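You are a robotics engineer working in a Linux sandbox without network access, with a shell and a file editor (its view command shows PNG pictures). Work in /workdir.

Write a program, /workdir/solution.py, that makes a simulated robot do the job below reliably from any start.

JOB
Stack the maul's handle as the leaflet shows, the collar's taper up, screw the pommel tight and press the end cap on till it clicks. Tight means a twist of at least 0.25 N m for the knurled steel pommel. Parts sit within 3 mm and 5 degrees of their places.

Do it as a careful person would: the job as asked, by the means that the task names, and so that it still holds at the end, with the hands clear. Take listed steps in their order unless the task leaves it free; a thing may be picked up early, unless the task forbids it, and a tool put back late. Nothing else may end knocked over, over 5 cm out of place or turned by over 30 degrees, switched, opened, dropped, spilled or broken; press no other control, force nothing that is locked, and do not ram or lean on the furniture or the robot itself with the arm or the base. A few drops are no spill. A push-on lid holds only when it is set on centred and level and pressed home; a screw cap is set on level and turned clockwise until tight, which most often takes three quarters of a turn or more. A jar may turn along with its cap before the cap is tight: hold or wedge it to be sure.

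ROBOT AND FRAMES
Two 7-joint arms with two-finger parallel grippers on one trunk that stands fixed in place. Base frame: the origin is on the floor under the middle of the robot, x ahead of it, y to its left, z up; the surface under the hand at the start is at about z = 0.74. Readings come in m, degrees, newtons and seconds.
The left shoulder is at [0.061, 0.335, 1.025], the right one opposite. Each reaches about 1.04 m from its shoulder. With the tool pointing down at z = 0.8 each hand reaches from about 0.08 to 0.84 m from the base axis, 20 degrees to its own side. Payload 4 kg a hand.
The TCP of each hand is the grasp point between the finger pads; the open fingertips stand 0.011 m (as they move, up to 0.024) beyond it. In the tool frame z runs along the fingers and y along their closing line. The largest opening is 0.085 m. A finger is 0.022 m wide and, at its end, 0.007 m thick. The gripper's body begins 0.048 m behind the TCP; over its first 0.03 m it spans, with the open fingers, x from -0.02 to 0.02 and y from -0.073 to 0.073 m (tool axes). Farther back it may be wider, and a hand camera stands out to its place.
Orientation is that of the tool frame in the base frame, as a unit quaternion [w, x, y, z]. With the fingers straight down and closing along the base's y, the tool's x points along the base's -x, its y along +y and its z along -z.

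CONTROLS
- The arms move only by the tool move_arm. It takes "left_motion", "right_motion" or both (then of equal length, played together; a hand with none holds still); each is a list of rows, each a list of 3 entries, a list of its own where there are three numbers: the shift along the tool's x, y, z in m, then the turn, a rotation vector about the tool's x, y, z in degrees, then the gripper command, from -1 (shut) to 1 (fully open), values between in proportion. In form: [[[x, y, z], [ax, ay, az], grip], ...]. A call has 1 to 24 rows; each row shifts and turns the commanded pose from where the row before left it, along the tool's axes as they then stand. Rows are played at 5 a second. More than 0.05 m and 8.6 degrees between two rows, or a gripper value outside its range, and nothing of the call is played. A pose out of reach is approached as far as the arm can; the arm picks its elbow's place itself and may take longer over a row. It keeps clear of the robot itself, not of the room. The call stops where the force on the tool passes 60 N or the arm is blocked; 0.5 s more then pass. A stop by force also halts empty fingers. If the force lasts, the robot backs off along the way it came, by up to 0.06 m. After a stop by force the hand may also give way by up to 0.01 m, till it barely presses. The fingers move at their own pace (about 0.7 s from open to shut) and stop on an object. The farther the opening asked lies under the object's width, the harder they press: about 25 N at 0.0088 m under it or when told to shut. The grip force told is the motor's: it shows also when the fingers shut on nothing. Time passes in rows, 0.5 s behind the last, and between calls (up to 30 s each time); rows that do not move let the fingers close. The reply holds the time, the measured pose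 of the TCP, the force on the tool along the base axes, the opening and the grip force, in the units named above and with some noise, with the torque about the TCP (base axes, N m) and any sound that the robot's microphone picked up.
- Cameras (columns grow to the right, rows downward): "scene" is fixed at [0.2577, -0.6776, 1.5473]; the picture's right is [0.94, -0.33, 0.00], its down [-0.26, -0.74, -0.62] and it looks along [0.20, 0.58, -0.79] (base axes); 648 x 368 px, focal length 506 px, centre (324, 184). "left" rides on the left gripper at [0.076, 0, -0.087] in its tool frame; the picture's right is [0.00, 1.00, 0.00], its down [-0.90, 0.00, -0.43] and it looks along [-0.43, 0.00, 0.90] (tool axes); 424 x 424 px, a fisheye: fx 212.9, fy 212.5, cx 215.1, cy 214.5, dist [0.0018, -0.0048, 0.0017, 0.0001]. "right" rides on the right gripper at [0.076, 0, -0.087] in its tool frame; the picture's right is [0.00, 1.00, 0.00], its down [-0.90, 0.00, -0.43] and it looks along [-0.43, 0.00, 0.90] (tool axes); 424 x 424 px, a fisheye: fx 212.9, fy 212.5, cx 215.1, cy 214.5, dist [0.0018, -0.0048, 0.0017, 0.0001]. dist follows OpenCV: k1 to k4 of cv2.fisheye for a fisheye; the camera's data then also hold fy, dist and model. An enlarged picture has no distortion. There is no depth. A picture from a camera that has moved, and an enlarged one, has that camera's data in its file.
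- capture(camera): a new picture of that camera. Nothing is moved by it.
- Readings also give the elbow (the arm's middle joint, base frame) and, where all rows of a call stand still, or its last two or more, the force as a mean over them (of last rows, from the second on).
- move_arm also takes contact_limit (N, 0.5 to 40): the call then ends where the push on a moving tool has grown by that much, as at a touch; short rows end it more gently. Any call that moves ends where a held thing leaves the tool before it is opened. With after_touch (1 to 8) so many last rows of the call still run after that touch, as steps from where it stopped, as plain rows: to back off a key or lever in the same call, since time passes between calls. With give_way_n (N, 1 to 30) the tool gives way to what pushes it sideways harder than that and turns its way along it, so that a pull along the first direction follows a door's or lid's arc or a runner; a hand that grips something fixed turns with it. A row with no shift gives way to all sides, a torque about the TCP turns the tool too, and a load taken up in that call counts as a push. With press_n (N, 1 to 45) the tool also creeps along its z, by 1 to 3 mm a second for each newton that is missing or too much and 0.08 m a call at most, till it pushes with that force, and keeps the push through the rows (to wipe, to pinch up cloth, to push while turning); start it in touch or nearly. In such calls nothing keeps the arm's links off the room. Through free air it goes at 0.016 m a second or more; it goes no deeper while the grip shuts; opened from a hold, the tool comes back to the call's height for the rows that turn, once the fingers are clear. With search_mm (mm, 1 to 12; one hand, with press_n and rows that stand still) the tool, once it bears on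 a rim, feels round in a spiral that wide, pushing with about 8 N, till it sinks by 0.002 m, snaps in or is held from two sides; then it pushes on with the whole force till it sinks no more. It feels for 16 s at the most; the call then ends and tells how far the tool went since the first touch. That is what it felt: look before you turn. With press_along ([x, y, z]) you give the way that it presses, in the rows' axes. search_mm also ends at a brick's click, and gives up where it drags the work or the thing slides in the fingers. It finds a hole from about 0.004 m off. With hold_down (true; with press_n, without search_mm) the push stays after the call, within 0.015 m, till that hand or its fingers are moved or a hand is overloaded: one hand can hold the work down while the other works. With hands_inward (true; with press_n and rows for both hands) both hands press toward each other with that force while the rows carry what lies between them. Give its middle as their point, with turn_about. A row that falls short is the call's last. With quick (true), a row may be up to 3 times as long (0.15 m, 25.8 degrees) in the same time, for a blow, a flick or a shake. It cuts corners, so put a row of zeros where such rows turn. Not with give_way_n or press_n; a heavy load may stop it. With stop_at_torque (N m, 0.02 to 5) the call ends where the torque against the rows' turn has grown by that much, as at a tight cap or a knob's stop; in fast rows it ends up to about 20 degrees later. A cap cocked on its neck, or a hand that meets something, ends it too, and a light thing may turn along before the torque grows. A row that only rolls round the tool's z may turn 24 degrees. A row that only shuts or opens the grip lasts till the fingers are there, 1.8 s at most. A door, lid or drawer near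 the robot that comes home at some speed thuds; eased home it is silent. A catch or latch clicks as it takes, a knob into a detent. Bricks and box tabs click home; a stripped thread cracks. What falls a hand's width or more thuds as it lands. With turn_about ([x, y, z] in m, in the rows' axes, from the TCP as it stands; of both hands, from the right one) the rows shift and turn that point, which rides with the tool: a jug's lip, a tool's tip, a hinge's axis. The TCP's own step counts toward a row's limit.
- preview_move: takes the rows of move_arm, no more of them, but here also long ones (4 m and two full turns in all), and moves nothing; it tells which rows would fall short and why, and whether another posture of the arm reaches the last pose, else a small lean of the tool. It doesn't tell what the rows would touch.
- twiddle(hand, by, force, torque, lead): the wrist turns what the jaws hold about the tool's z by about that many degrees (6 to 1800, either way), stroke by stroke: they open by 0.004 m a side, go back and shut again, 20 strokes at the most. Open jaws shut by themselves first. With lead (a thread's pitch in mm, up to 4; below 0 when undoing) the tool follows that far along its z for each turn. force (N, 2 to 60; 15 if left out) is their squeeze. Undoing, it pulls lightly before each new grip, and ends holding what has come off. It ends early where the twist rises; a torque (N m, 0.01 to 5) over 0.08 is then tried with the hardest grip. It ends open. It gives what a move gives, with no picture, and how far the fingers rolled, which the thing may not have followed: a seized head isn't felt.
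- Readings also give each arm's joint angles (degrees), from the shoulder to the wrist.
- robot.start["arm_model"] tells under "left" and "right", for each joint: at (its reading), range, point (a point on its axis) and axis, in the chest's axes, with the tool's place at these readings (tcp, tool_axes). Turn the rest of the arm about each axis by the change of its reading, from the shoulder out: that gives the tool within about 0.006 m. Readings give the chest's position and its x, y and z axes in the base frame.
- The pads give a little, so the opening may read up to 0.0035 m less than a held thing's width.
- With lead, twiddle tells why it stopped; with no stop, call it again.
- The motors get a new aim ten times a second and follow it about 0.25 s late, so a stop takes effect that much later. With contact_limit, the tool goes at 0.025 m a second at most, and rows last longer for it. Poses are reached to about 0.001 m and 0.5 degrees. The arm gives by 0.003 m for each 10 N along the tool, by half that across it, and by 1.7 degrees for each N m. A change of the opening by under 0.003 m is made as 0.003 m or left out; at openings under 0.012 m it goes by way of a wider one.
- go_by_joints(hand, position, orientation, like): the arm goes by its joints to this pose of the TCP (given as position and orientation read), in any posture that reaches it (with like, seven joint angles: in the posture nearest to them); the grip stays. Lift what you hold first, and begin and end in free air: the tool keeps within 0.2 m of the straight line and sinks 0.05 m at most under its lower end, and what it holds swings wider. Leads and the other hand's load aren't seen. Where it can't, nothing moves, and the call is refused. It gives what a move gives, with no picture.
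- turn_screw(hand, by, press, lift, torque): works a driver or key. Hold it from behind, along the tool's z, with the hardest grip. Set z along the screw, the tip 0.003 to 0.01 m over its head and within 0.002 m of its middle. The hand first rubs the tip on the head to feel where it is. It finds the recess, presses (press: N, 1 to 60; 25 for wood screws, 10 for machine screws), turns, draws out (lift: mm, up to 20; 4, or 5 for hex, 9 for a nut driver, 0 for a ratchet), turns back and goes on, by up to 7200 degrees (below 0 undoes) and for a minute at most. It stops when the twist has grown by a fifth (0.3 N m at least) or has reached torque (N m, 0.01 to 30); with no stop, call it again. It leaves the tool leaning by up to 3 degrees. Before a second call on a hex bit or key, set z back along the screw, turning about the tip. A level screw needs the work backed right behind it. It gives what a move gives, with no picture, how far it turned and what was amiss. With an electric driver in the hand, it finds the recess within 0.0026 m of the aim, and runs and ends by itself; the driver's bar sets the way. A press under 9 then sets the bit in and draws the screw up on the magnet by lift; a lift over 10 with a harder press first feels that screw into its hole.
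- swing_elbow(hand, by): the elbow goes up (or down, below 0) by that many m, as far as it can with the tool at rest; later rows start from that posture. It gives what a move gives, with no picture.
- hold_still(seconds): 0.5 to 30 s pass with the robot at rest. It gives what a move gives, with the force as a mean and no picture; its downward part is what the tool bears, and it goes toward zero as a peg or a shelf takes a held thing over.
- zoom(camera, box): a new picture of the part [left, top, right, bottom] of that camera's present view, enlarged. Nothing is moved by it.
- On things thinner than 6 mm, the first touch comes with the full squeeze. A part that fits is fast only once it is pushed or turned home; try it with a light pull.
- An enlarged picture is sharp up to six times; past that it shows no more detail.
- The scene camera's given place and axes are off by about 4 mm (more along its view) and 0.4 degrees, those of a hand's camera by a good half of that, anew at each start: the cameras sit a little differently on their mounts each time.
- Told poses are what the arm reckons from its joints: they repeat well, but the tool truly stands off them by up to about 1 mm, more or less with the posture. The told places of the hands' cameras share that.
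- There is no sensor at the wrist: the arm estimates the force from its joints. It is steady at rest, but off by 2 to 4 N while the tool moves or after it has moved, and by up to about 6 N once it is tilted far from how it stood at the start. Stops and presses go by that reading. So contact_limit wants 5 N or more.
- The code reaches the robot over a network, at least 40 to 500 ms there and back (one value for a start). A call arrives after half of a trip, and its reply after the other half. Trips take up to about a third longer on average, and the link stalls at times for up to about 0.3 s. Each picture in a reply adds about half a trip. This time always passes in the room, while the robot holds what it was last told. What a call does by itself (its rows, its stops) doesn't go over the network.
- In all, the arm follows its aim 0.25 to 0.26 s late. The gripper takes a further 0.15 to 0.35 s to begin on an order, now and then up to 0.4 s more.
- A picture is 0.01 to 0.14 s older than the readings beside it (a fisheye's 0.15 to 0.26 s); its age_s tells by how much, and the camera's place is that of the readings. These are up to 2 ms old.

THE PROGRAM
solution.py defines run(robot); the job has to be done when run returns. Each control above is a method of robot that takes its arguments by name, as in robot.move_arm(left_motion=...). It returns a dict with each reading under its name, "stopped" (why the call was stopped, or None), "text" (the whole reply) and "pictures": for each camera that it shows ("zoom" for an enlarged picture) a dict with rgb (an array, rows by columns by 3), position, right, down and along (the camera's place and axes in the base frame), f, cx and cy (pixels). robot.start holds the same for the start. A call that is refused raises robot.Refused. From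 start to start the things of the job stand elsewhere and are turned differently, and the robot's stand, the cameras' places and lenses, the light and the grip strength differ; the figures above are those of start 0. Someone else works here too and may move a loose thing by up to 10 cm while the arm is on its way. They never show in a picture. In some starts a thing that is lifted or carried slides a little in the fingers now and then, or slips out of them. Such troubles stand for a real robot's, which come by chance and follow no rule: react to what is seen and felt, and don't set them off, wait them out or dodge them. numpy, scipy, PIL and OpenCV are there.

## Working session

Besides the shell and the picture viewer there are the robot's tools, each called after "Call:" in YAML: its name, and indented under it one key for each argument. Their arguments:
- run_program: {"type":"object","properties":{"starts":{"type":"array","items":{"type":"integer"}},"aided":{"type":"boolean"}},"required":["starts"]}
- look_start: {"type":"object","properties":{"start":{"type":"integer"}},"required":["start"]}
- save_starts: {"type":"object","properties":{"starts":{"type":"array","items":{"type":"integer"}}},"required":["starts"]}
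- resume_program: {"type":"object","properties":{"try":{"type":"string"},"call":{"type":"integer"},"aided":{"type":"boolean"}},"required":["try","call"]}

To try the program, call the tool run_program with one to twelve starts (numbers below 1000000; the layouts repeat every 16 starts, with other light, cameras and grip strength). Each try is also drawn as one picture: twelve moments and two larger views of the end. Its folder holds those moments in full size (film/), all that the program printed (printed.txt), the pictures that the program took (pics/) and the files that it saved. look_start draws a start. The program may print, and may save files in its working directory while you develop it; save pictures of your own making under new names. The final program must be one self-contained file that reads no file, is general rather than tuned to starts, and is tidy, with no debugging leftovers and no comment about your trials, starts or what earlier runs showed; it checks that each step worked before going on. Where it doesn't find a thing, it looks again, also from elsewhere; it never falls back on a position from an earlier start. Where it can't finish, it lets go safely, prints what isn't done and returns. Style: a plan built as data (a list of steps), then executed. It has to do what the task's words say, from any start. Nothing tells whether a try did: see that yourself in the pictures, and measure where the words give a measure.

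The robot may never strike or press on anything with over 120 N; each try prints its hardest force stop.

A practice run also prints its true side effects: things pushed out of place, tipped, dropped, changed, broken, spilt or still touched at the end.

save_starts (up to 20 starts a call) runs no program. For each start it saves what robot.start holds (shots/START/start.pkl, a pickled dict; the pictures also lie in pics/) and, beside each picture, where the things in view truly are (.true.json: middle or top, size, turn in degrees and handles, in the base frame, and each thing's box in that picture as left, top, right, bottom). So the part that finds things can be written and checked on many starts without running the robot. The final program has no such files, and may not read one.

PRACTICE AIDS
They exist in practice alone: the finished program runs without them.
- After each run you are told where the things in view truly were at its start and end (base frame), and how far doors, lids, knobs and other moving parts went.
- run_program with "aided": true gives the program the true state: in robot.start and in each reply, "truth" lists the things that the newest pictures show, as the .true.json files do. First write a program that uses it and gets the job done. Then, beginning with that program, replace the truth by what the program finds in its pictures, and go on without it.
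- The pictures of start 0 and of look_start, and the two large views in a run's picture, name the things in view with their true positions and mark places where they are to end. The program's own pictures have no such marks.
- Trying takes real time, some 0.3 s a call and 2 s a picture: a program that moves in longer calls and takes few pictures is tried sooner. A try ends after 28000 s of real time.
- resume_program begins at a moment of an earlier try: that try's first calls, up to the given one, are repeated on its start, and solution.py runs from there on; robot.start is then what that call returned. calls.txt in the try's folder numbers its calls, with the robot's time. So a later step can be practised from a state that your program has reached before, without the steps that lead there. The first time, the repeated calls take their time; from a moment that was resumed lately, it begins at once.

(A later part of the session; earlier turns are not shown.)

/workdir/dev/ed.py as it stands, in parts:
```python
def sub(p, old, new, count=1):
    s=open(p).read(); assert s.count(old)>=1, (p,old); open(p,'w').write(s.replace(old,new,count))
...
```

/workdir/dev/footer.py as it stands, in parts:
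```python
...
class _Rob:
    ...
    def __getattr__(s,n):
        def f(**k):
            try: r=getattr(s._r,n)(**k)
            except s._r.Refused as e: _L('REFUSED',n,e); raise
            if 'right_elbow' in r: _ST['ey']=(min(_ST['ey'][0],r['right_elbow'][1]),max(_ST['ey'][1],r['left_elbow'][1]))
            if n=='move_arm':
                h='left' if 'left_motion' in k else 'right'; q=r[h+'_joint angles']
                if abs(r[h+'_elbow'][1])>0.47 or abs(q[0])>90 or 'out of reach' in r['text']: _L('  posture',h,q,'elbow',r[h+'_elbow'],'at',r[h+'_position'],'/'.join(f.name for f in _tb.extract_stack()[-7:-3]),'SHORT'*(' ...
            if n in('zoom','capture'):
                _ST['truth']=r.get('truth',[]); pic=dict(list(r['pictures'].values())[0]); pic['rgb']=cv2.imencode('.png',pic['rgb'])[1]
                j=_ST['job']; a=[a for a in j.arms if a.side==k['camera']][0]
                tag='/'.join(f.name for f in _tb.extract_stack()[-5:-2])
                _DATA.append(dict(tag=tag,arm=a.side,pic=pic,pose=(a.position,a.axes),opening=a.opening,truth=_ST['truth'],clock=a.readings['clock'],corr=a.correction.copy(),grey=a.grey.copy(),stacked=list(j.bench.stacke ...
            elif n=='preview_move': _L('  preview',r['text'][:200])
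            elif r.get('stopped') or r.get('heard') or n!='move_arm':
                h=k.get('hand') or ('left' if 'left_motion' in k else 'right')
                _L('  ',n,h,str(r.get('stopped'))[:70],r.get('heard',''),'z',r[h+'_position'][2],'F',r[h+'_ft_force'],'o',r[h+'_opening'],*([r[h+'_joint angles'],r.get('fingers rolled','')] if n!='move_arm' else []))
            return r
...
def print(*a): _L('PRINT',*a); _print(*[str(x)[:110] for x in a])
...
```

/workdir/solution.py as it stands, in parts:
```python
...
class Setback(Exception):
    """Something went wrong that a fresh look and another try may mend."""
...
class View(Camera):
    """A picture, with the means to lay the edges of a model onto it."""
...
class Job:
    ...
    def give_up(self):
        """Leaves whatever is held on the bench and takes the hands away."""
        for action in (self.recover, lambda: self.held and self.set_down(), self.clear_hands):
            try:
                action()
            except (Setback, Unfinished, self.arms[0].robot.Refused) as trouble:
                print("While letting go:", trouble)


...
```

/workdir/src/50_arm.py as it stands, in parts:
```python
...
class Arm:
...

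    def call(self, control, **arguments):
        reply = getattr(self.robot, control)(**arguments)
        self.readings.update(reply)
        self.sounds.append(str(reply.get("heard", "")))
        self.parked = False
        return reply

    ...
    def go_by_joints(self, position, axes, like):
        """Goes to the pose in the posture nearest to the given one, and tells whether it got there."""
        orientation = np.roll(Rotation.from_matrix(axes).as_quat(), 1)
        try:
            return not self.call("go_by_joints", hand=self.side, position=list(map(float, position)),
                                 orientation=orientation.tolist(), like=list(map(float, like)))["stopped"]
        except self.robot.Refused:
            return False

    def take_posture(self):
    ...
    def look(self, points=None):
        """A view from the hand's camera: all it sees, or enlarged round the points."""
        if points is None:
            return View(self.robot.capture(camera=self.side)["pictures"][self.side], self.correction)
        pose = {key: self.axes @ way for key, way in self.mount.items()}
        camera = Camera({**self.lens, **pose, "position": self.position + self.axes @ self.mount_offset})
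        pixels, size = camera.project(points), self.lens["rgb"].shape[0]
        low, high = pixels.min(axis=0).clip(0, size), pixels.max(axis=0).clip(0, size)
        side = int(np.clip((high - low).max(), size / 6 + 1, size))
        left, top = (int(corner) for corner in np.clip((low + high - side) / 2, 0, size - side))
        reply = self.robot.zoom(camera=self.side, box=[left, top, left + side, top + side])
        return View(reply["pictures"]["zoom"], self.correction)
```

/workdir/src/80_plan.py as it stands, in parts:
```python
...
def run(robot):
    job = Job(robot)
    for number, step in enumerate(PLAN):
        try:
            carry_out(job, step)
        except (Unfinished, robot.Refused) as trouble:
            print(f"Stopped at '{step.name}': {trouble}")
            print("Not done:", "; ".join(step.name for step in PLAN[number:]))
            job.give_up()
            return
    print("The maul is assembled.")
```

```bash
cd /workdir && cat src/60_bench.py src/20_shapes.py; cat dev/ed.py dev/sum.sh
```

```text
# ---------------------------------------------------------------- the bench

@dataclass
class Grasp:
    """How to take a part; a direct grasp can go on to the tang without a new grip."""
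    arm: Arm
    position: np.ndarray
    yaw: float
    lean: np.ndarray
    opening: float
    direct: bool


class Bench:
    """What is known of the things on the table, and where there is room among them."""

    def __init__(self):
        self.board = None
        self.foot = None
        self.stacked = []
        self.parts = []
        self.pegs = []
        self.rests = []
        self.tried = []

    def on_maul(self, height):
        return self.foot + height * UP

    @property
    def round_tang(self):
        return [kind for kind in self.stacked if kind != "cap"]

    @property
    def stack_height(self):
        return HEAD_HEIGHT + sum(SHAPES[kind].height for kind in self.round_tang)

    def loose(self, kind):
        return [part for part in self.parts if part.kind == kind]

    def forget(self, part):
        self.parts = [other for other in self.parts if other is not part]

    def note(self, part, instead_of=None):
        if part:
            self.forget(instead_of)
            self.parts.append(part)
            if part.on_rest:
                self.rests = [rest for rest in self.rests if apart(rest, part.centre) > 0.02] + [part.centre]

    def lacking(self, kind):
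        """How many more parts of that kind have to lie on the bench than are known to."""
        return PARTS.count(kind) - self.stacked.count(kind) - len(self.loose(kind))

    def maul_frame(self):
        """Points that a picture of the whole maul has to take in."""
        return np.vstack([circle(self.foot, 0.042), circle(self.on_maul(TANG_HEIGHT), 0.022)])

    def behind_maul(self, point, eye):
        return any(apart(point + (eye - point) * (self.foot[2] + height - point[2]) / (eye[2] - point[2]), self.foot)
                   < (HEAD_RADIUS if height < HEAD_HEIGHT else 0.017)
                   for height in np.arange(0.01, min(self.stack_height, eye[2] - self.foot[2]), 0.01))

    def tall_things(self):
        """Balls (x, y, z, radius) that fill the maul and line the front of the leaflet behind the board."""
        radii = [(height, HEAD_RADIUS) for height in np.arange(0.0, 0.065, 0.008)]
        radii += [(height, 0.019 if height < self.stack_height else 0.005) for height in np.arange(0.07, 0.2, 0.008)]
        balls = [[*self.on_maul(height), radius] for height, radius in radii]
        balls += [[*self.board.place(BOARD_HALF[0] + 0.065 + 0.4 * rise, y) + rise * UP, 0.02]
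                  for rise in np.arange(0.0, 0.26, 0.025) for y in np.arange(-0.45, 0.46, 0.025)]
        return np.array(balls)

    def low_things(self, besides=None):
        """Balls that fill the pegs, rests and loose parts, apart from the given part and what lies under it."""
        fixed = [[*peg, 0.005] for peg in self.pegs] + [[*at_height(rest, BOARD_Z), 0.009] for rest in self.rests]
        balls = [ball for ball in fixed if not besides or apart(ball, besides.centre) > besides.shape.radius]
        balls += [[*part.centre, part.shape.radius] for part in self.parts if part is not besides]
        return np.array(balls).reshape(-1, 4)

    def low_way(self, arm, opening, goal):
        """How far the hand can go toward the goal on its level without closing in on something tall."""
        balls, end, least = self.tall_things(), arm.position, -math.inf
        for point in np.linspace(end, at_height(goal, end[2]), 30):
            room = hand_clearance(point, arm.axes, 0.0, opening, balls)
            if room < least or not arm.reaches(point, arm.axes[:, 2]):
                break
            end, least = point, min(0.03, room - 0.3 * MM)
        return end

    def fingertip_aim(self, part):
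        """Where the middle between the fingertips belongs to take the part."""
        depth, out = self.board.edge(part.centre)
        underside = part.centre[2] - part.shape.height / 2
        aim, floor = part.centre, BOARD_Z
        if depth < -0.0055 and underside < BOARD_Z - 0.003:
            aim, floor = aim + max(0.0, depth + 0.0135) * out, TABLE_Z
        gap = 0.0 if part.thin else 0.0015
        return at_height(aim, max(floor + gap, underside - 0.003 - part.shape.radius * np.hypot(*part.axis[:2])))

    def best_grasp(self, part, arms, like=None):
        """The roomiest grasp of the part, upright and by an arm that also reaches the tang if possible.

        Turns of the hand that were tried there before count for less. With like, only grasps near that one count."""
        aim, width = self.fingertip_aim(part), 2 * part.shape.radius
        opening = width + (0.008 if part.thin else 0.012)
        balls = np.vstack([self.tall_things(), self.low_things(part)])
        if aim[2] < BOARD_Z - MM:
            points, ways = self.board.rim(count=150)
            balls = np.vstack([balls, np.c_[points - 0.004 * (ways + UP), np.full(len(points), 0.004)]])
        balls = balls[np.hypot(*(balls[:, :2] - aim[:2]).T) < 0.2]
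        tried = [] if like else [yaw for place, yaw in self.tried if apart(place, part.centre) < 0.015]
        best, best_worth = None, -math.inf
        for arm, pitch, swing in product(arms, (0, 15, -15, 30, -30), range(-135, 136, 5)):
            yaw, lean = arm.middle_yaw(aim) + swing, np.array([0.0, pitch, 0.0])
            if like and (pitch != like.lean[1] or abs(yaw - like.yaw) > 18):
                continue
            axes = tool_axes(yaw, lean)
            # A leaning fingertip grips with its lower corner.
            corner = axes @ [-0.007 * np.sign(pitch), 0.0, tip_length(width)]
            position = aim - corner + 0.004 * abs(axes[2, 0]) * UP
            if not arm.reaches(position + 0.01 * UP, axes[:, 2]) or pitch and not arm.can_travel(position, axes):
                continue
            way_in = [arm.within_reach(position + rise * UP, axes[:, 2]) for rise in (0.0, 0.06, 0.12, 0.17)]
            room = min(hand_clearance(point, axes, width, opening, balls) if len(balls) else 1.0 for point in way_in)
            direct = pitch == 0 and tilt_of(part.axis) < 6 and arm.reaches(self.on_maul(TRAVEL_Z - BOARD_Z))
            askew = math.degrees(math.asin(abs(axes[:, 1] @ part.axis)))
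            worth = (min(room, 0.008) / MM + 4 * direct - 0.5 * askew - 0.08 * abs(pitch) - 0.004 * abs(swing)
                     - 2 * apart(aim, arm.shoulder) - 0.4 * arm.parked + min(room, 0.03) * 30
                     - 3 * sum(heading(yaw) @ heading(other) > 0.75 for other in tried))
            if room > -0.002 and askew < 15 and worth > best_worth:
                best, best_worth = Grasp(arm, position, yaw, lean, opening, direct), worth
        return best

    def free_rest(self, carrier, arms):
        """The top of an empty rest, with a low way to it, from which a shim can go on to the tang; or None."""
        for rest in sorted(self.rests, key=lambda rest: apart(rest, carrier.position)):
            grasp = self.best_grasp(Part("shim", rest, UP), arms)
            if (grasp and grasp.direct and all(apart(rest, part.centre) > 0.03 for part in self.parts)
                    and apart(self.low_way(carrier, grasp.opening, rest), rest) < 0.01):
                return at_height(rest, BOARD_Z + SHIM_RISE)
        return None

    def free_spot(self, carrier, arms):
        """A clear place on the board near the carrier's hand, from which an arm can take a part to the tang."""
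        takers = [arm for arm in arms if arm.reaches(self.on_maul(TRAVEL_Z - BOARD_Z))]
        balls, pointing = self.low_things(), carrier.axes[:, 2]
        spots = [self.board.place(x, y) for x in np.arange(-0.13, 0.115, 0.01) for y in np.arange(-0.32, 0.325, 0.01)]
        spots = [spot for spot in spots if apart(spot, self.foot) > 0.135
                 and carrier.reaches(at_height(spot, HOVER_Z), pointing)
                 and any(apart(spot, arm.shoulder) > 0.35 and arm.reaches(at_height(spot, HOVER_Z + 0.03))
                         for arm in takers)]
        if not spots:
            raise Unfinished("there is no free place on the board within reach")
        return max(spots, key=lambda spot: (np.hypot(*(balls[:, :2] - spot[:2]).T) - balls[:, 3]).min(initial=0.045)
                   - 0.04 * apart(spot, carrier.position))


# ---------------------------------------------------------------- shapes

class Shape:
    """A turned solid, given by its section: (radius, height) corners in mm, counter-clockwise."""

    CELL = 0.25 * MM

    def __init__(self, section, unsure=(0.0, 0.0)):
        corners = np.array(section, float) * MM
        self.radius, self.height = corners.max(axis=0)
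        self.corners = corners - [0.0, self.height / 2]
        self.unsure = np.array(unsure) - self.height / 2
        sides = np.roll(corners, -1, axis=0) - corners
        self.normals = np.c_[sides[:, 1], -sides[:, 0]] / np.linalg.norm(sides, axis=1)[:, None]
        cells = np.round(corners / self.CELL).astype(np.int32) + [0, 2]
        solid = np.zeros(cells.max(axis=0)[::-1] + 3, np.uint8)
        self.solid = cv2.erode(cv2.fillPoly(solid, [cells], 1), np.ones((5, 5), np.uint8)) > 0

    def hides(self, points, eye):
        """Which of the points, in the shape's own axes, lie behind it as seen from the eye."""
        rays = eye - points
        rays /= np.linalg.norm(rays, axis=1)[:, None]
        steps = np.geomspace(0.8 * MM, math.hypot(2 * self.radius, self.height), 36)
        probes = points[:, None] + rays[:, None] * steps[:, None]
        rows = np.clip((probes[..., 2] + self.height / 2) / self.CELL + 2.5, 0, self.solid.shape[0] - 1)
        columns = np.minimum(np.hypot(probes[..., 0], probes[..., 1]) / self.CELL + 0.5, self.solid.shape[1] - 1)
        return self.solid[rows.astype(int), columns.astype(int)].any(axis=1)

    def outline(self, centre, axis, eye):
        """Points on the edges that the eye sees, and the edges' directions there."""
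        toward = eye - centre
        across = unit(np.cross(axis, toward + 1e-6))
        frame = np.c_[np.cross(across, axis), across, axis]
        eye = toward @ frame
        spacing = self.radius / 12
        points, tangents = [], []
        for i, (r, z) in enumerate(self.corners):
            normal, next_corner = self.normals[i], self.corners[(i + 1) % len(self.corners)]
            previous = self.normals[i - 1]
            if r > 0 and previous[0] * normal[1] > previous[1] * normal[0]:
                angles = np.linspace(0, 2 * np.pi, max(24, int(2 * np.pi * r / spacing)), endpoint=False)
                c, s = np.cos(angles), np.sin(angles)
                before, after = (n[0] * (eye[0] * c - r) + n[1] * (eye[2] - z) > 0 for n in (previous, normal))
                seen = (before ^ after) | (before & after & (previous @ normal < 0.9))
                points.append(np.c_[r * c, r * s, np.full_like(c, z)][seen])
                tangents.append(np.c_[-s, c, 0 * c][seen])
            graze = (r - normal[1] * (eye[2] - z) / normal[0]) / eye[0] if normal[0] > 0.05 else 2.0
            if abs(graze) < 1:
                side = next_corner - (r, z)
                count = max(1, int(np.linalg.norm(side) / spacing))
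                line = (r, z) + side * ((np.arange(count) + 0.5) / count)[:, None]
                for s in (math.sqrt(1 - graze ** 2), -math.sqrt(1 - graze ** 2)):
                    points.append(np.c_[line[:, 0] * graze, line[:, 0] * s, line[:, 1]])
                    tangents.append(np.tile(unit([side[0] * graze, side[0] * s, side[1]]), (count, 1)))
        points, tangents = np.vstack(points), np.vstack(tangents)
        keep = ~self.hides(points, eye) & ~((points[:, 2] > self.unsure[0]) & (points[:, 2] < self.unsure[1]))
        return centre + points[keep] @ frame.T, tangents[keep] @ frame.T


def washer(radius, height):
    """A leather washer; its rounded edges make it look a little smaller than it is."""
    return Shape([(5.9, 0), (radius - 0.45, 0), (radius - 0.15, height), (5.35, height)])


SHAPES = {
    "collar": Shape([(5.7, 0), (20.8, 0), (20.9, 4), (15.5, 13), (5.7, 13)]),
    "black": washer(15, 9),
    "red": washer(16, 9),
    "orange": washer(17, 11),
    "cream": washer(17, 11),
    "shim": Shape([(5.7, 0), (16.25, 0), (16.25, 3), (5.7, 3)]),
    "pommel": Shape([(4.7, 0), (16.6, 0), (18, 13), (4.5, 13)]),
    "cap": Shape([(0, 0), (8.55, 0), (8.8, 7.7), (8.2, 8.7), (6.4, 10.9), (3.5, 12.5), (0, 13)]),
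}


def maul_shape(stacked):
    """The head with its tang and the given parts on it; the loose parts' own edges are left out."""
    section = [(0, 0), (27, 0), (29, 2), (29, 68), (27, 70), (23, 70), (23, 72)]
    z = HEAD_HEIGHT / MM
    for kind in stacked:
        radius, height = SHAPES[kind].radius / MM - 0.01 * len(section), SHAPES[kind].height / MM
        section += [(radius, z), (radius, z + height)]
        z += height
    unsure = (HEAD_HEIGHT + MM / 10, (z + 0.1) * MM) if stacked else (0.0, 0.0)
    if z < 167:
        section += [(4.95, z), (4.95, 167)]
        z = 168.5
    section += [(4, z), (4, 191), (3, 191), (3, 193), (0, 193)]
    return Shape(section, unsure)


def sub(p, old, new, count=1):
    s=open(p).read(); assert s.count(old)>=1, (p,old); open(p,'w').write(s.replace(old,new,count))
def between(p, a, b, new):
    s=open(p).read(); i=s.index(a); j=s.index(b,i); open(p,'w').write(s[:i]+new+s[j:])
J='src/70_job.py'
#!/bin/bash
# summary of dev logs: dev/sum.sh 023
for r in /workdir/runs/$1_*; do echo "== $(basename $r) $(tail -1 $r/log.txt)"; grep -E "PRINT|REFUSED|swing_elbow|shown .* False" $r/log.txt | grep -v "is assembled" | cut -c1-150; done
```

```bash
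cd /workdir && cat src/30_view.py src/40_find.py
```

```text
# ---------------------------------------------------------------- pictures

class Camera:
    """Where a camera stands and how it maps the room to pixels."""

    def __init__(self, data, correction=np.zeros(6)):
        axes = np.c_[data["right"], data["down"], data["along"]]
        self.eye = data["position"] + axes @ correction[:3]
        self.axes = axes @ turn(correction[3:])
        self.focal = np.array([data["f"], data.get("fy", data["f"])])
        self.middle = np.array([data["cx"], data["cy"]])
        self.fisheye = data.get("model") == "fisheye"
        self.dist = data.get("dist")

    def project(self, points):
        local = (np.asarray(points) - self.eye) @ self.axes
        if not self.fisheye:
            return self.middle + self.focal * local[..., :2] / np.maximum(local[..., 2:], 1e-3)
        off_axis = np.linalg.norm(local[..., :2], axis=-1, keepdims=True) + 1e-9
        angle = np.arctan2(off_axis, local[..., 2:])
        angle = angle * (1 + sum(k * angle ** (2 * i + 2) for i, k in enumerate(self.dist)))
        return self.middle + self.focal * local[..., :2] * angle / off_axis

    def on_level(self, point, z):
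        """Where the line of sight through the point meets the level z."""
        return self.eye + (point - self.eye) * (z - self.eye[2]) / (point[2] - self.eye[2])


def sample(image, pixels):
    """The image's values at the given pixels, which may have any leading shape."""
    flat = np.asarray(pixels, np.float32).reshape(-1, 2)
    width = min(len(flat), 1024)
    padded = np.resize(flat, (-(-len(flat) // width), width, 2))
    values = cv2.remap(image, padded, None, cv2.INTER_LINEAR, borderMode=cv2.BORDER_REPLICATE)
    return values.reshape(-1, *image.shape[2:])[:len(flat)].reshape(*np.shape(pixels)[:-1], *image.shape[2:])


def edge_tensor(rgb, blur):
    """Per pixel the three numbers that give the colour edge's strength across any direction."""
    smooth = cv2.GaussianBlur(np.log(rgb.astype(np.float32) + 30), (0, 0), blur)
    gx, gy = (cv2.Sobel(smooth, -1, dx, 1 - dx, scale=1 / 8) for dx in (1, 0))
    return np.dstack([(gx * gx).mean(axis=2), (gx * gy).mean(axis=2), (gy * gy).mean(axis=2)])


def strength_across(tensor, normals):
    nx, ny = normals[..., 0], normals[..., 1]
    return np.sqrt(np.maximum(tensor[..., 0] * nx * nx + 2 * tensor[..., 1] * nx * ny + tensor[..., 2] * ny * ny, 0))


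class View(Camera):
    """A picture, with the means to lay the edges of a model onto it."""

    def __init__(self, picture, correction=np.zeros(6)):
        super().__init__(picture, correction)
        self.rgb = np.ascontiguousarray(picture["rgb"])
        self.tensor = edge_tensor(self.rgb, 1.0)
        self.faint = 0.008 + 1.5 * float(np.median(np.sqrt(self.tensor[..., 0] + self.tensor[..., 2])))

    def shows(self, pixels, margin=2):
        size = np.array(self.rgb.shape[1::-1])
        inside = ((pixels >= margin) & (pixels < size - margin)).all(axis=-1)
        return inside & (np.linalg.norm(pixels - size / 2, axis=-1) < 0.52 * size[0]) if self.fisheye else inside

    def colours(self, points):
        """The logarithms of red, green and blue at each of the points."""
        return np.log(sample(cv2.GaussianBlur(self.rgb, (0, 0), 0.8), self.project(points)) + 8.0)

    def colour(self, points):
        return np.median(self.colours(points), axis=0)

    def trace(self, points, tangents):
        """The pixels of edge points and the edges' normals in the picture."""
        pixels = self.project(points)
        along = self.project(points + 1e-4 * tangents) - pixels
        normals = along[:, ::-1] * [1, -1]
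        return pixels, normals / (np.linalg.norm(normals, axis=1)[:, None] + 1e-12)

    def strength(self, pixels, normals):
        return strength_across(sample(self.tensor, pixels), normals) * self.shows(pixels)

    def agreement(self, points, tangents):
        """From 0 to 1: how much of the model's outline lies on sharp edges of the picture."""
        pixels, normals = self.trace(points, tangents)
        steps = np.array([-4.0, -0.6, 0.0, 0.6, 4.0])
        across = self.strength(pixels[:, None] + normals[:, None] * steps[:, None], normals[:, None])
        along = self.strength(pixels, normals[:, ::-1] * [1, -1])
        ridge = across[:, 1:4].max(axis=1) - np.maximum(across[:, [0, 4]].mean(axis=1), 0.7 * along)
        ridge = np.maximum(ridge, 0)
        return float(np.mean(ridge / (ridge + self.faint)))

    def slide(self, points, tangents, ways, reach):
        """The shift along two ways, up to the reach, that lays the outline best on the edges, and its worth."""
        pixels, normals = self.trace(points, tangents)
        rates = np.stack([(self.project(points + 1e-4 * way) - pixels) / 1e-4 for way in ways])
        count = int(min(reach * np.linalg.norm(rates, axis=2).mean(axis=1).max() / 1.5, 22)) + 1
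        steps = np.linspace(-reach, reach, 2 * count + 1)
        shifts = np.stack(np.meshgrid(steps, steps), axis=-1).reshape(-1, 2)
        few = slice(None, None, max(1, len(points) // 70))
        edges = self.strength(pixels[few] + np.einsum("sw,wnk->snk", shifts, rates[:, few]), normals[few])
        worth = (edges / (edges + 2 * self.faint)).mean(axis=1)
        return shifts[worth.argmax()] @ np.array(ways), float(worth.max())

    def snap(self, points, tangents, motions, slack, spans=(5, 4, 3, 2, 2), first=0.0):
        """Amounts of the given small motions of the points that put them on the nearest edges.

        Each motion is an array like the points; slack is how far each may plausibly go."""
        motions, amounts = np.array(motions), np.zeros(len(motions)) + first
        stiffness = np.diag(1 / np.square(slack))
        for span in spans:
            moved = points + np.tensordot(amounts, motions, 1)
            pixels, normals = self.trace(moved, tangents)
            steps = np.arange(-span - 0.5, span + 0.75, 0.5)
            edges = self.strength(pixels[:, None] + normals[:, None] * steps[:, None], normals[:, None])
            peaks = (edges[:, 1:-1] > edges[:, :-2]) & (edges[:, 1:-1] >= edges[:, 2:])
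            best = 1 + (np.sqrt(edges[:, 1:-1]) * peaks * np.exp(-0.5 * (steps[1:-1] / span) ** 2)).argmax(axis=1)
            low, top, high = (edges[np.arange(len(best)), best + k] for k in (-1, 0, 1))
            gaps = steps[best] + np.clip(0.25 * (high - low) / np.maximum(2 * top - low - high, 1e-9), -0.5, 0.5)
            trust = peaks.any(axis=1) * top ** 2 / (top ** 2 + self.faint ** 2)
            rates = ((self.project(moved + 1e-4 * motions) - pixels) / 1e-4 * normals).sum(axis=2).T
            change = np.zeros(len(motions))
            for _ in range(4):
                weights = 0.25 * trust / (1 + ((gaps - rates @ change) / (0.4 * span)) ** 2)
                change = np.linalg.solve(rates.T @ (weights[:, None] * rates) + stiffness,
                                         rates.T @ (weights * gaps) - stiffness @ amounts)
            amounts += change
        return amounts

    def fit(self, shape, centre, axis, reach, height_slack, tilt_slack):
        """The shape's centre, axis and agreement after moving it onto the picture's edges."""
        level = np.eye(3)[:2]
        if reach:
            centre = centre + self.slide(*shape.outline(centre, axis, self.eye), level, reach)[0]
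        start = centre
        for spans in [(10, 7, 5)] * (tilt_slack > 3) + [(5, 4, 3), (3, 2, 2)]:
            points, tangents = shape.outline(centre, axis, self.eye)
            points = points + (start - centre)
            hinges = np.linalg.svd(axis[None])[2][1:]
            motions = [np.broadcast_to(way, points.shape) for way in np.eye(3)]
            motions += [np.cross(hinge, points - start) for hinge in hinges]
            slack = [0.02, 0.02, height_slack] + [math.radians(tilt_slack)] * 2
            first = np.r_[centre - start, 0, 0]
            amounts = self.snap(points, tangents, motions, slack, spans, first)
            centre, axis = start + amounts[:3], turn(np.degrees(amounts[3:] @ hinges)) @ axis
        return centre, axis, self.agreement(*shape.outline(centre, axis, self.eye))


def camera_correction(sightings, z):
    """The shift and turn, in its own axes, that makes a camera see one upright maul in all the sightings.

    Each sighting is a view with the maul's centre and axis in it; z is the centre's true height.
    Also gives the largest misfit that is left."""
    rows, misfits = [], []
    for (view, centre, axis), rise in product(sightings, (-0.03, 0.09)):
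        point = centre + rise * axis
        rows.append(np.c_[view.axes, np.radians(np.cross(view.axes.T, point - view.eye).T), -np.eye(3)[:, :2]])
        misfits.append((z + rise) * UP - point)
    rows, misfits = np.vstack(rows), np.concatenate(misfits)
    stiffness = np.diag([0.1] * 3 + [0.001] * 3 + [0.0] * 2) ** 2
    solution = np.linalg.solve(rows.T @ rows + stiffness, rows.T @ misfits)
    return solution[:6], np.abs(rows @ solution - misfits).max()


# ---------------------------------------------------------------- finding things

@dataclass
class Board:
    """The grey board, its long side across the robot."""
    centre: np.ndarray
    yaw: float

    def place(self, x, y):
        return self.centre + x * heading(self.yaw) + y * heading(self.yaw + 90)

    def edge(self, point):
        """How far inside the nearest edge the point is, and the way out across that edge."""
        ways = [heading(self.yaw + 90 * k) for k in range(4)]
        depths = [BOARD_HALF[k % 2] - (point - self.centre) @ way for k, way in enumerate(ways)]
        return min(depths), ways[int(np.argmin(depths))]

    def level(self, point):
        return BOARD_Z if self.edge(point)[0] > 0 else TABLE_Z

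    def rim(self, count=24):
        """Points along the edges and the way out at each."""
        points, ways = [], []
        for k in range(4):
            out, along = heading(self.yaw + 90 * k), heading(self.yaw + 90 * k + 90)
            spread = np.linspace(-0.98, 0.98, count)[:, None] * BOARD_HALF[1 - k % 2]
            points.append(self.centre + BOARD_HALF[k % 2] * out + spread * along)
            ways.append(np.tile(out, (count, 1)))
        return np.vstack(points), np.vstack(ways)


def find_board(views):
    """The board, as the rectangle that is grey inside and has the table's green round it; None if unseen."""
    cell = 2 * MM
    xs, ys = np.arange(-0.1, 1.1, cell), np.arange(-0.9, 0.9, cell)
    grid = np.dstack([*np.meshgrid(xs, ys), np.full((len(ys), len(xs)), BOARD_Z)])
    greens = []
    for view in views:
        pixels = view.project(grid)
        light = np.log(cv2.blur(sample(view.rgb, pixels).astype(np.float32), (3, 3)) + 10)
        greens.append(np.where(view.shows(pixels), greenness_of(light), np.nan))

    def contrast(board):
        points, ways = board.rim()
        outside, inside = ((points + side * ways - grid[0, 0])[:, :2] / cell for side in (0.004, -0.004))
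        return sum(np.nansum(np.clip(sample(green, outside) - sample(green, inside), -0.15, 0.15))
                   for green in greens) / (0.15 * len(points))

    def best_near(board, reach, step, yaws):
        shifts = np.arange(-reach, reach + step / 2, step)
        return max((Board(board.centre + [dx, dy, 0], board.yaw + yaw) for dx in shifts for dy in shifts
                    for yaw in yaws), key=contrast)

    scores = []
    for yaw in range(-10, 11, 2):
        points, ways = Board(np.zeros(3), yaw).rim()
        kernel = np.zeros((451, 301), np.float32)
        for side in (0.005, 0.012, -0.005, -0.012):
            columns, rows = np.round((points + side * ways)[:, :2] / cell + (150, 225)).astype(int).T
            kernel[rows, columns] = np.sign(side)
        score = sum(cv2.filter2D(np.nan_to_num(np.clip(green, -0.1, 0.4), nan=0.1), -1, kernel) for green in greens)
        scores.append((score.max(), yaw, grid.reshape(-1, 3)[score.argmax()]))
    _, yaw, centre = max(scores, key=lambda entry: entry[0])
    board = best_near(Board(centre, yaw), 0.008, 0.002, np.arange(-1.5, 1.6, 0.5))
    return board if contrast(board) > 0.4 else None


def round_things(view, middle, half, z, radii, least):
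    """Places on the level z that have edges all round them within the radii (mm), the clearest first."""
    xs, ys = (middle[k] + np.arange(-half[k], half[k], MM) for k in range(2))
    grid = np.dstack([*np.meshgrid(xs, ys), np.full((len(ys), len(xs)), z)])
    pixels = view.project(grid)
    tensor = edge_tensor(sample(cv2.GaussianBlur(view.rgb, (0, 0), 0.7), pixels), 1.0)
    faint = 0.004 + 2 * np.median(np.sqrt(tensor[..., 0] + tensor[..., 2]))
    shown, votes = view.shows(pixels), []
    for angle in range(0, 360, 20):
        way = heading(angle)[:2]
        edge = np.maximum(strength_across(tensor, way) - strength_across(tensor, heading(angle + 90)), 0) * shown
        spoke = np.zeros((2 * radii[1] + 1,) * 2, np.uint8)
        cv2.line(spoke, *(tuple(int(round(v)) for v in radii[1] + r * way) for r in radii), 1)
        votes.append(cv2.dilate((edge / (edge + faint)).astype(np.float32), spoke, borderValue=0))
    score = cv2.GaussianBlur(np.sort(votes, axis=0)[1:10].mean(axis=0), (0, 0), 1.0)
    peaks = (score == ndimage.maximum_filter(score, radii[0] + radii[1])) & (score > least)
    return list(grid[peaks][np.argsort(-score[peaks])])


@dataclass(eq=False)
class Part:
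    """A loose part; its votes add up how well each kind has matched it in all pictures."""
    kind: str
    centre: np.ndarray
    axis: np.ndarray
    votes: Counter = field(default_factory=Counter)

    @property
    def shape(self):
        return SHAPES[self.kind]

    @property
    def thin(self):
        return self.shape.height < 0.005

    @property
    def on_rest(self):
        """Whether it is a shim that lies level on a rest, where the fingers can reach below it."""
        return self.thin and self.centre[2] > BOARD_Z + SHIM_RISE - MM and tilt_of(self.axis) < 6

    @property
    def hard_to_catch(self):
        return self.thin and not self.on_rest

    @property
    def sure(self):
        rival = max((vote for kind, vote in self.votes.items() if kind != self.kind), default=0.0)
        return self.votes[self.kind] - rival > 0.15


def warmth_of(colour):
    return colour[..., 0] - colour[..., 2]


def greenness_of(colour):
    return colour[..., 1] - (colour[..., 0] + colour[..., 2]) / 2


def kinds_by_colour(view, top, radius, surround, grey):
    """The kinds of part that the colours of a top face allow; grey is the board's colour."""
    colour = view.colour(circles(top, radius * np.array([0.5, 0.62, 0.75])))
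    red, green, blue = colour - grey
    warmth, light = red - blue, colour.max() - view.colour(surround).max()
    hue = (red - green) / max(warmth, 0.1)
    if warmth > 0.2 and hue > 0.76:
        return ["red"]
    if warmth > 0.3:
        allowed = {"orange": hue > 0.36, "collar": hue < 0.42, "shim": hue < 0.42, "cap": hue < 0.36 and warmth > 0.55}
    else:
        # Glare whitens a brass face but leaves its walls yellow.
        warmths = warmth_of(view.colours(circles(top, radius * np.linspace(0.05, 1.25, 40))) - grey)
        glaring = light > -0.15 and np.percentile(warmths, 97) > 0.28
        allowed = {"pommel": True, "black": light < 0.3, "cream": light > -0.15, "collar": glaring, "shim": glaring}
    return [kind for kind in allowed if allowed[kind]]


def resting_fit(view, kind, spot, board, grey):
    """Centre, axis and agreement of a part of that kind lying near the spot, flat or else propped up."""
    shape, (depth, out) = SHAPES[kind], board.edge(spot)
    levels = [BOARD_Z] * int(depth > -0.012) + [TABLE_Z] * int(depth < 0)
    flat = max((view.fit(shape, view.on_level(spot, level + shape.height / 2), UP, 0.009, 0.0007, 0.5)
                for level in levels), key=lambda fit: fit[2])
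    if kind == "shim" and warmth_of(view.colour(circle(flat[0], 0.002)) - grey) > 0.2:
        return view.fit(shape, view.on_level(flat[0], BOARD_Z + SHIM_RISE + shape.height / 2), UP, 0.002, 0.0007, 0.5)
    guesses = []
    if -0.03 < depth < 0.008:
        guesses += [(BOARD_Z, tilt * np.cross(UP, out)) for tilt in (28, 40, 52)]
    if flat[2] < 0.55:
        guesses += [(levels[0] + shape.height / 2 + 0.004, 18 * heading(way)) for way in range(0, 360, 60)]
    fits = [view.fit(shape, view.on_level(spot, z), turn(tilt) @ UP, 0.011, 0.002, 10) for z, tilt in guesses]
    return max([flat] + [fit for fit in fits if tilt_of(fit[1]) > 5 and fit[2] > flat[2] + 0.05],
               key=lambda fit: fit[2])


def identify(view, spot, small, board, grey, earlier=None):
    """The part that the view shows at the spot, or None; earlier is what was known of it."""
    kinds = kinds_by_colour(view, spot, 0.008 if small else 0.016, circle(spot, 0.032), grey)
    kinds = [kind for kind in kinds if (kind == "cap") == small]
    fits = {kind: resting_fit(view, kind, spot, board, grey) for kind in kinds}
    fits = {kind: fit for kind, fit in fits.items() if fit[2] > 0.42}
    if not fits:
        return None
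    votes = Counter(earlier.votes if earlier else {})
    for kind, (centre, axis, agreement) in fits.items():
        shape = SHAPES[kind]
        length = len(shape.outline(centre, axis, view.eye)[0]) * shape.radius / 12
        votes[kind] += (agreement - 0.3) * length / 0.2
    kind = max(votes, key=votes.get)
    return Part(kind, *fits[kind][:2], votes) if kind in fits else None
```

```bash
cd /workdir && cp -r src src_backup_1910 && python - <<'EOF'
exec(open('dev/ed.py').read())
A='src/50_arm.py'
sub(A,'''    def call(self, control, **arguments):
        reply = getattr(self.robot, control)(**arguments)
''','''    def ask(self, control, **arguments):
        try:
            return getattr(self.robot, control)(**arguments)
        except self.robot.Refused as refusal:
            raise Setback(f"{control} was refused: {refusal}") from refusal

    def call(self, control, **arguments):
        """Uses a control that moves the arm, and keeps its readings and sounds."""
        reply = self.ask(control, **arguments)
''')
sub(A,'''        except self.robot.Refused:
            return False
''','''        except Setback:
            return False
''')
sub(A,'''View(self.robot.capture(camera=self.side)["pictures"][self.side], self.correction)''','''View(self.ask("capture", camera=self.side)["pictures"][self.side], self.correction)''')
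sub(A,'''self.robot.zoom(camera=self.side, box=''','''self.ask("zoom", camera=self.side, box=''')
sub(J,'''except (Setback, Unfinished, self.arms[0].robot.Refused) as trouble:''','''except (Setback, Unfinished) as trouble:''')
sub('src/80_plan.py','''except (Unfinished, robot.Refused) as trouble:''','''except Unfinished as trouble:''')
EOF
./build.sh && awk 'length>120' solution.py; grep -n "Refused" solution.py; python - <<'EOF'
import ast,re,collections
s=open('/workdir/solution.py').read()
t=ast.parse(s)
names=set()
for n in ast.walk(t):
    if isinstance(n,(ast.FunctionDef,ast.ClassDef)): names.add(n.name)
    if isinstance(n,ast.Name) and isinstance(n.ctx,ast.Store): names.add(n.id)
    if isinstance(n,ast.Attribute) and isinstance(n.ctx,ast.Store): names.add(n.attr)
    if isinstance(n,ast.arg): names.add(n.arg)
    if isinstance(n,ast.alias): names.add(n.asname or n.name)
for k in sorted(names):
    if len(re.findall(r'\b'+re.escape(k)+r'\b',s))<2: print('unused',k)
EOF
python -c "import pyflakes" 2>&1; sed -i 's/_tb.extract_stack()\[-5:-2\]/_tb.extract_stack()[-6:-3]/; s/_tb.extract_stack()\[-7:-3\]/_tb.extract_stack()[-8:-4]/' dev/footer.py; tail -5 solution.py
```

```text
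1561 solution.py
644:        except self.robot.Refused as refusal:
unused run
Traceback (most recent call last):
  File "<string>", line 1, in <module>
    import pyflakes
ModuleNotFoundError: No module named 'pyflakes'
            print(f"Stopped at '{step.name}': {trouble}")
            print("Not done:", "; ".join(step.name for step in PLAN[number:]))
            job.give_up()
            return
    print("The maul is assembled.")
```

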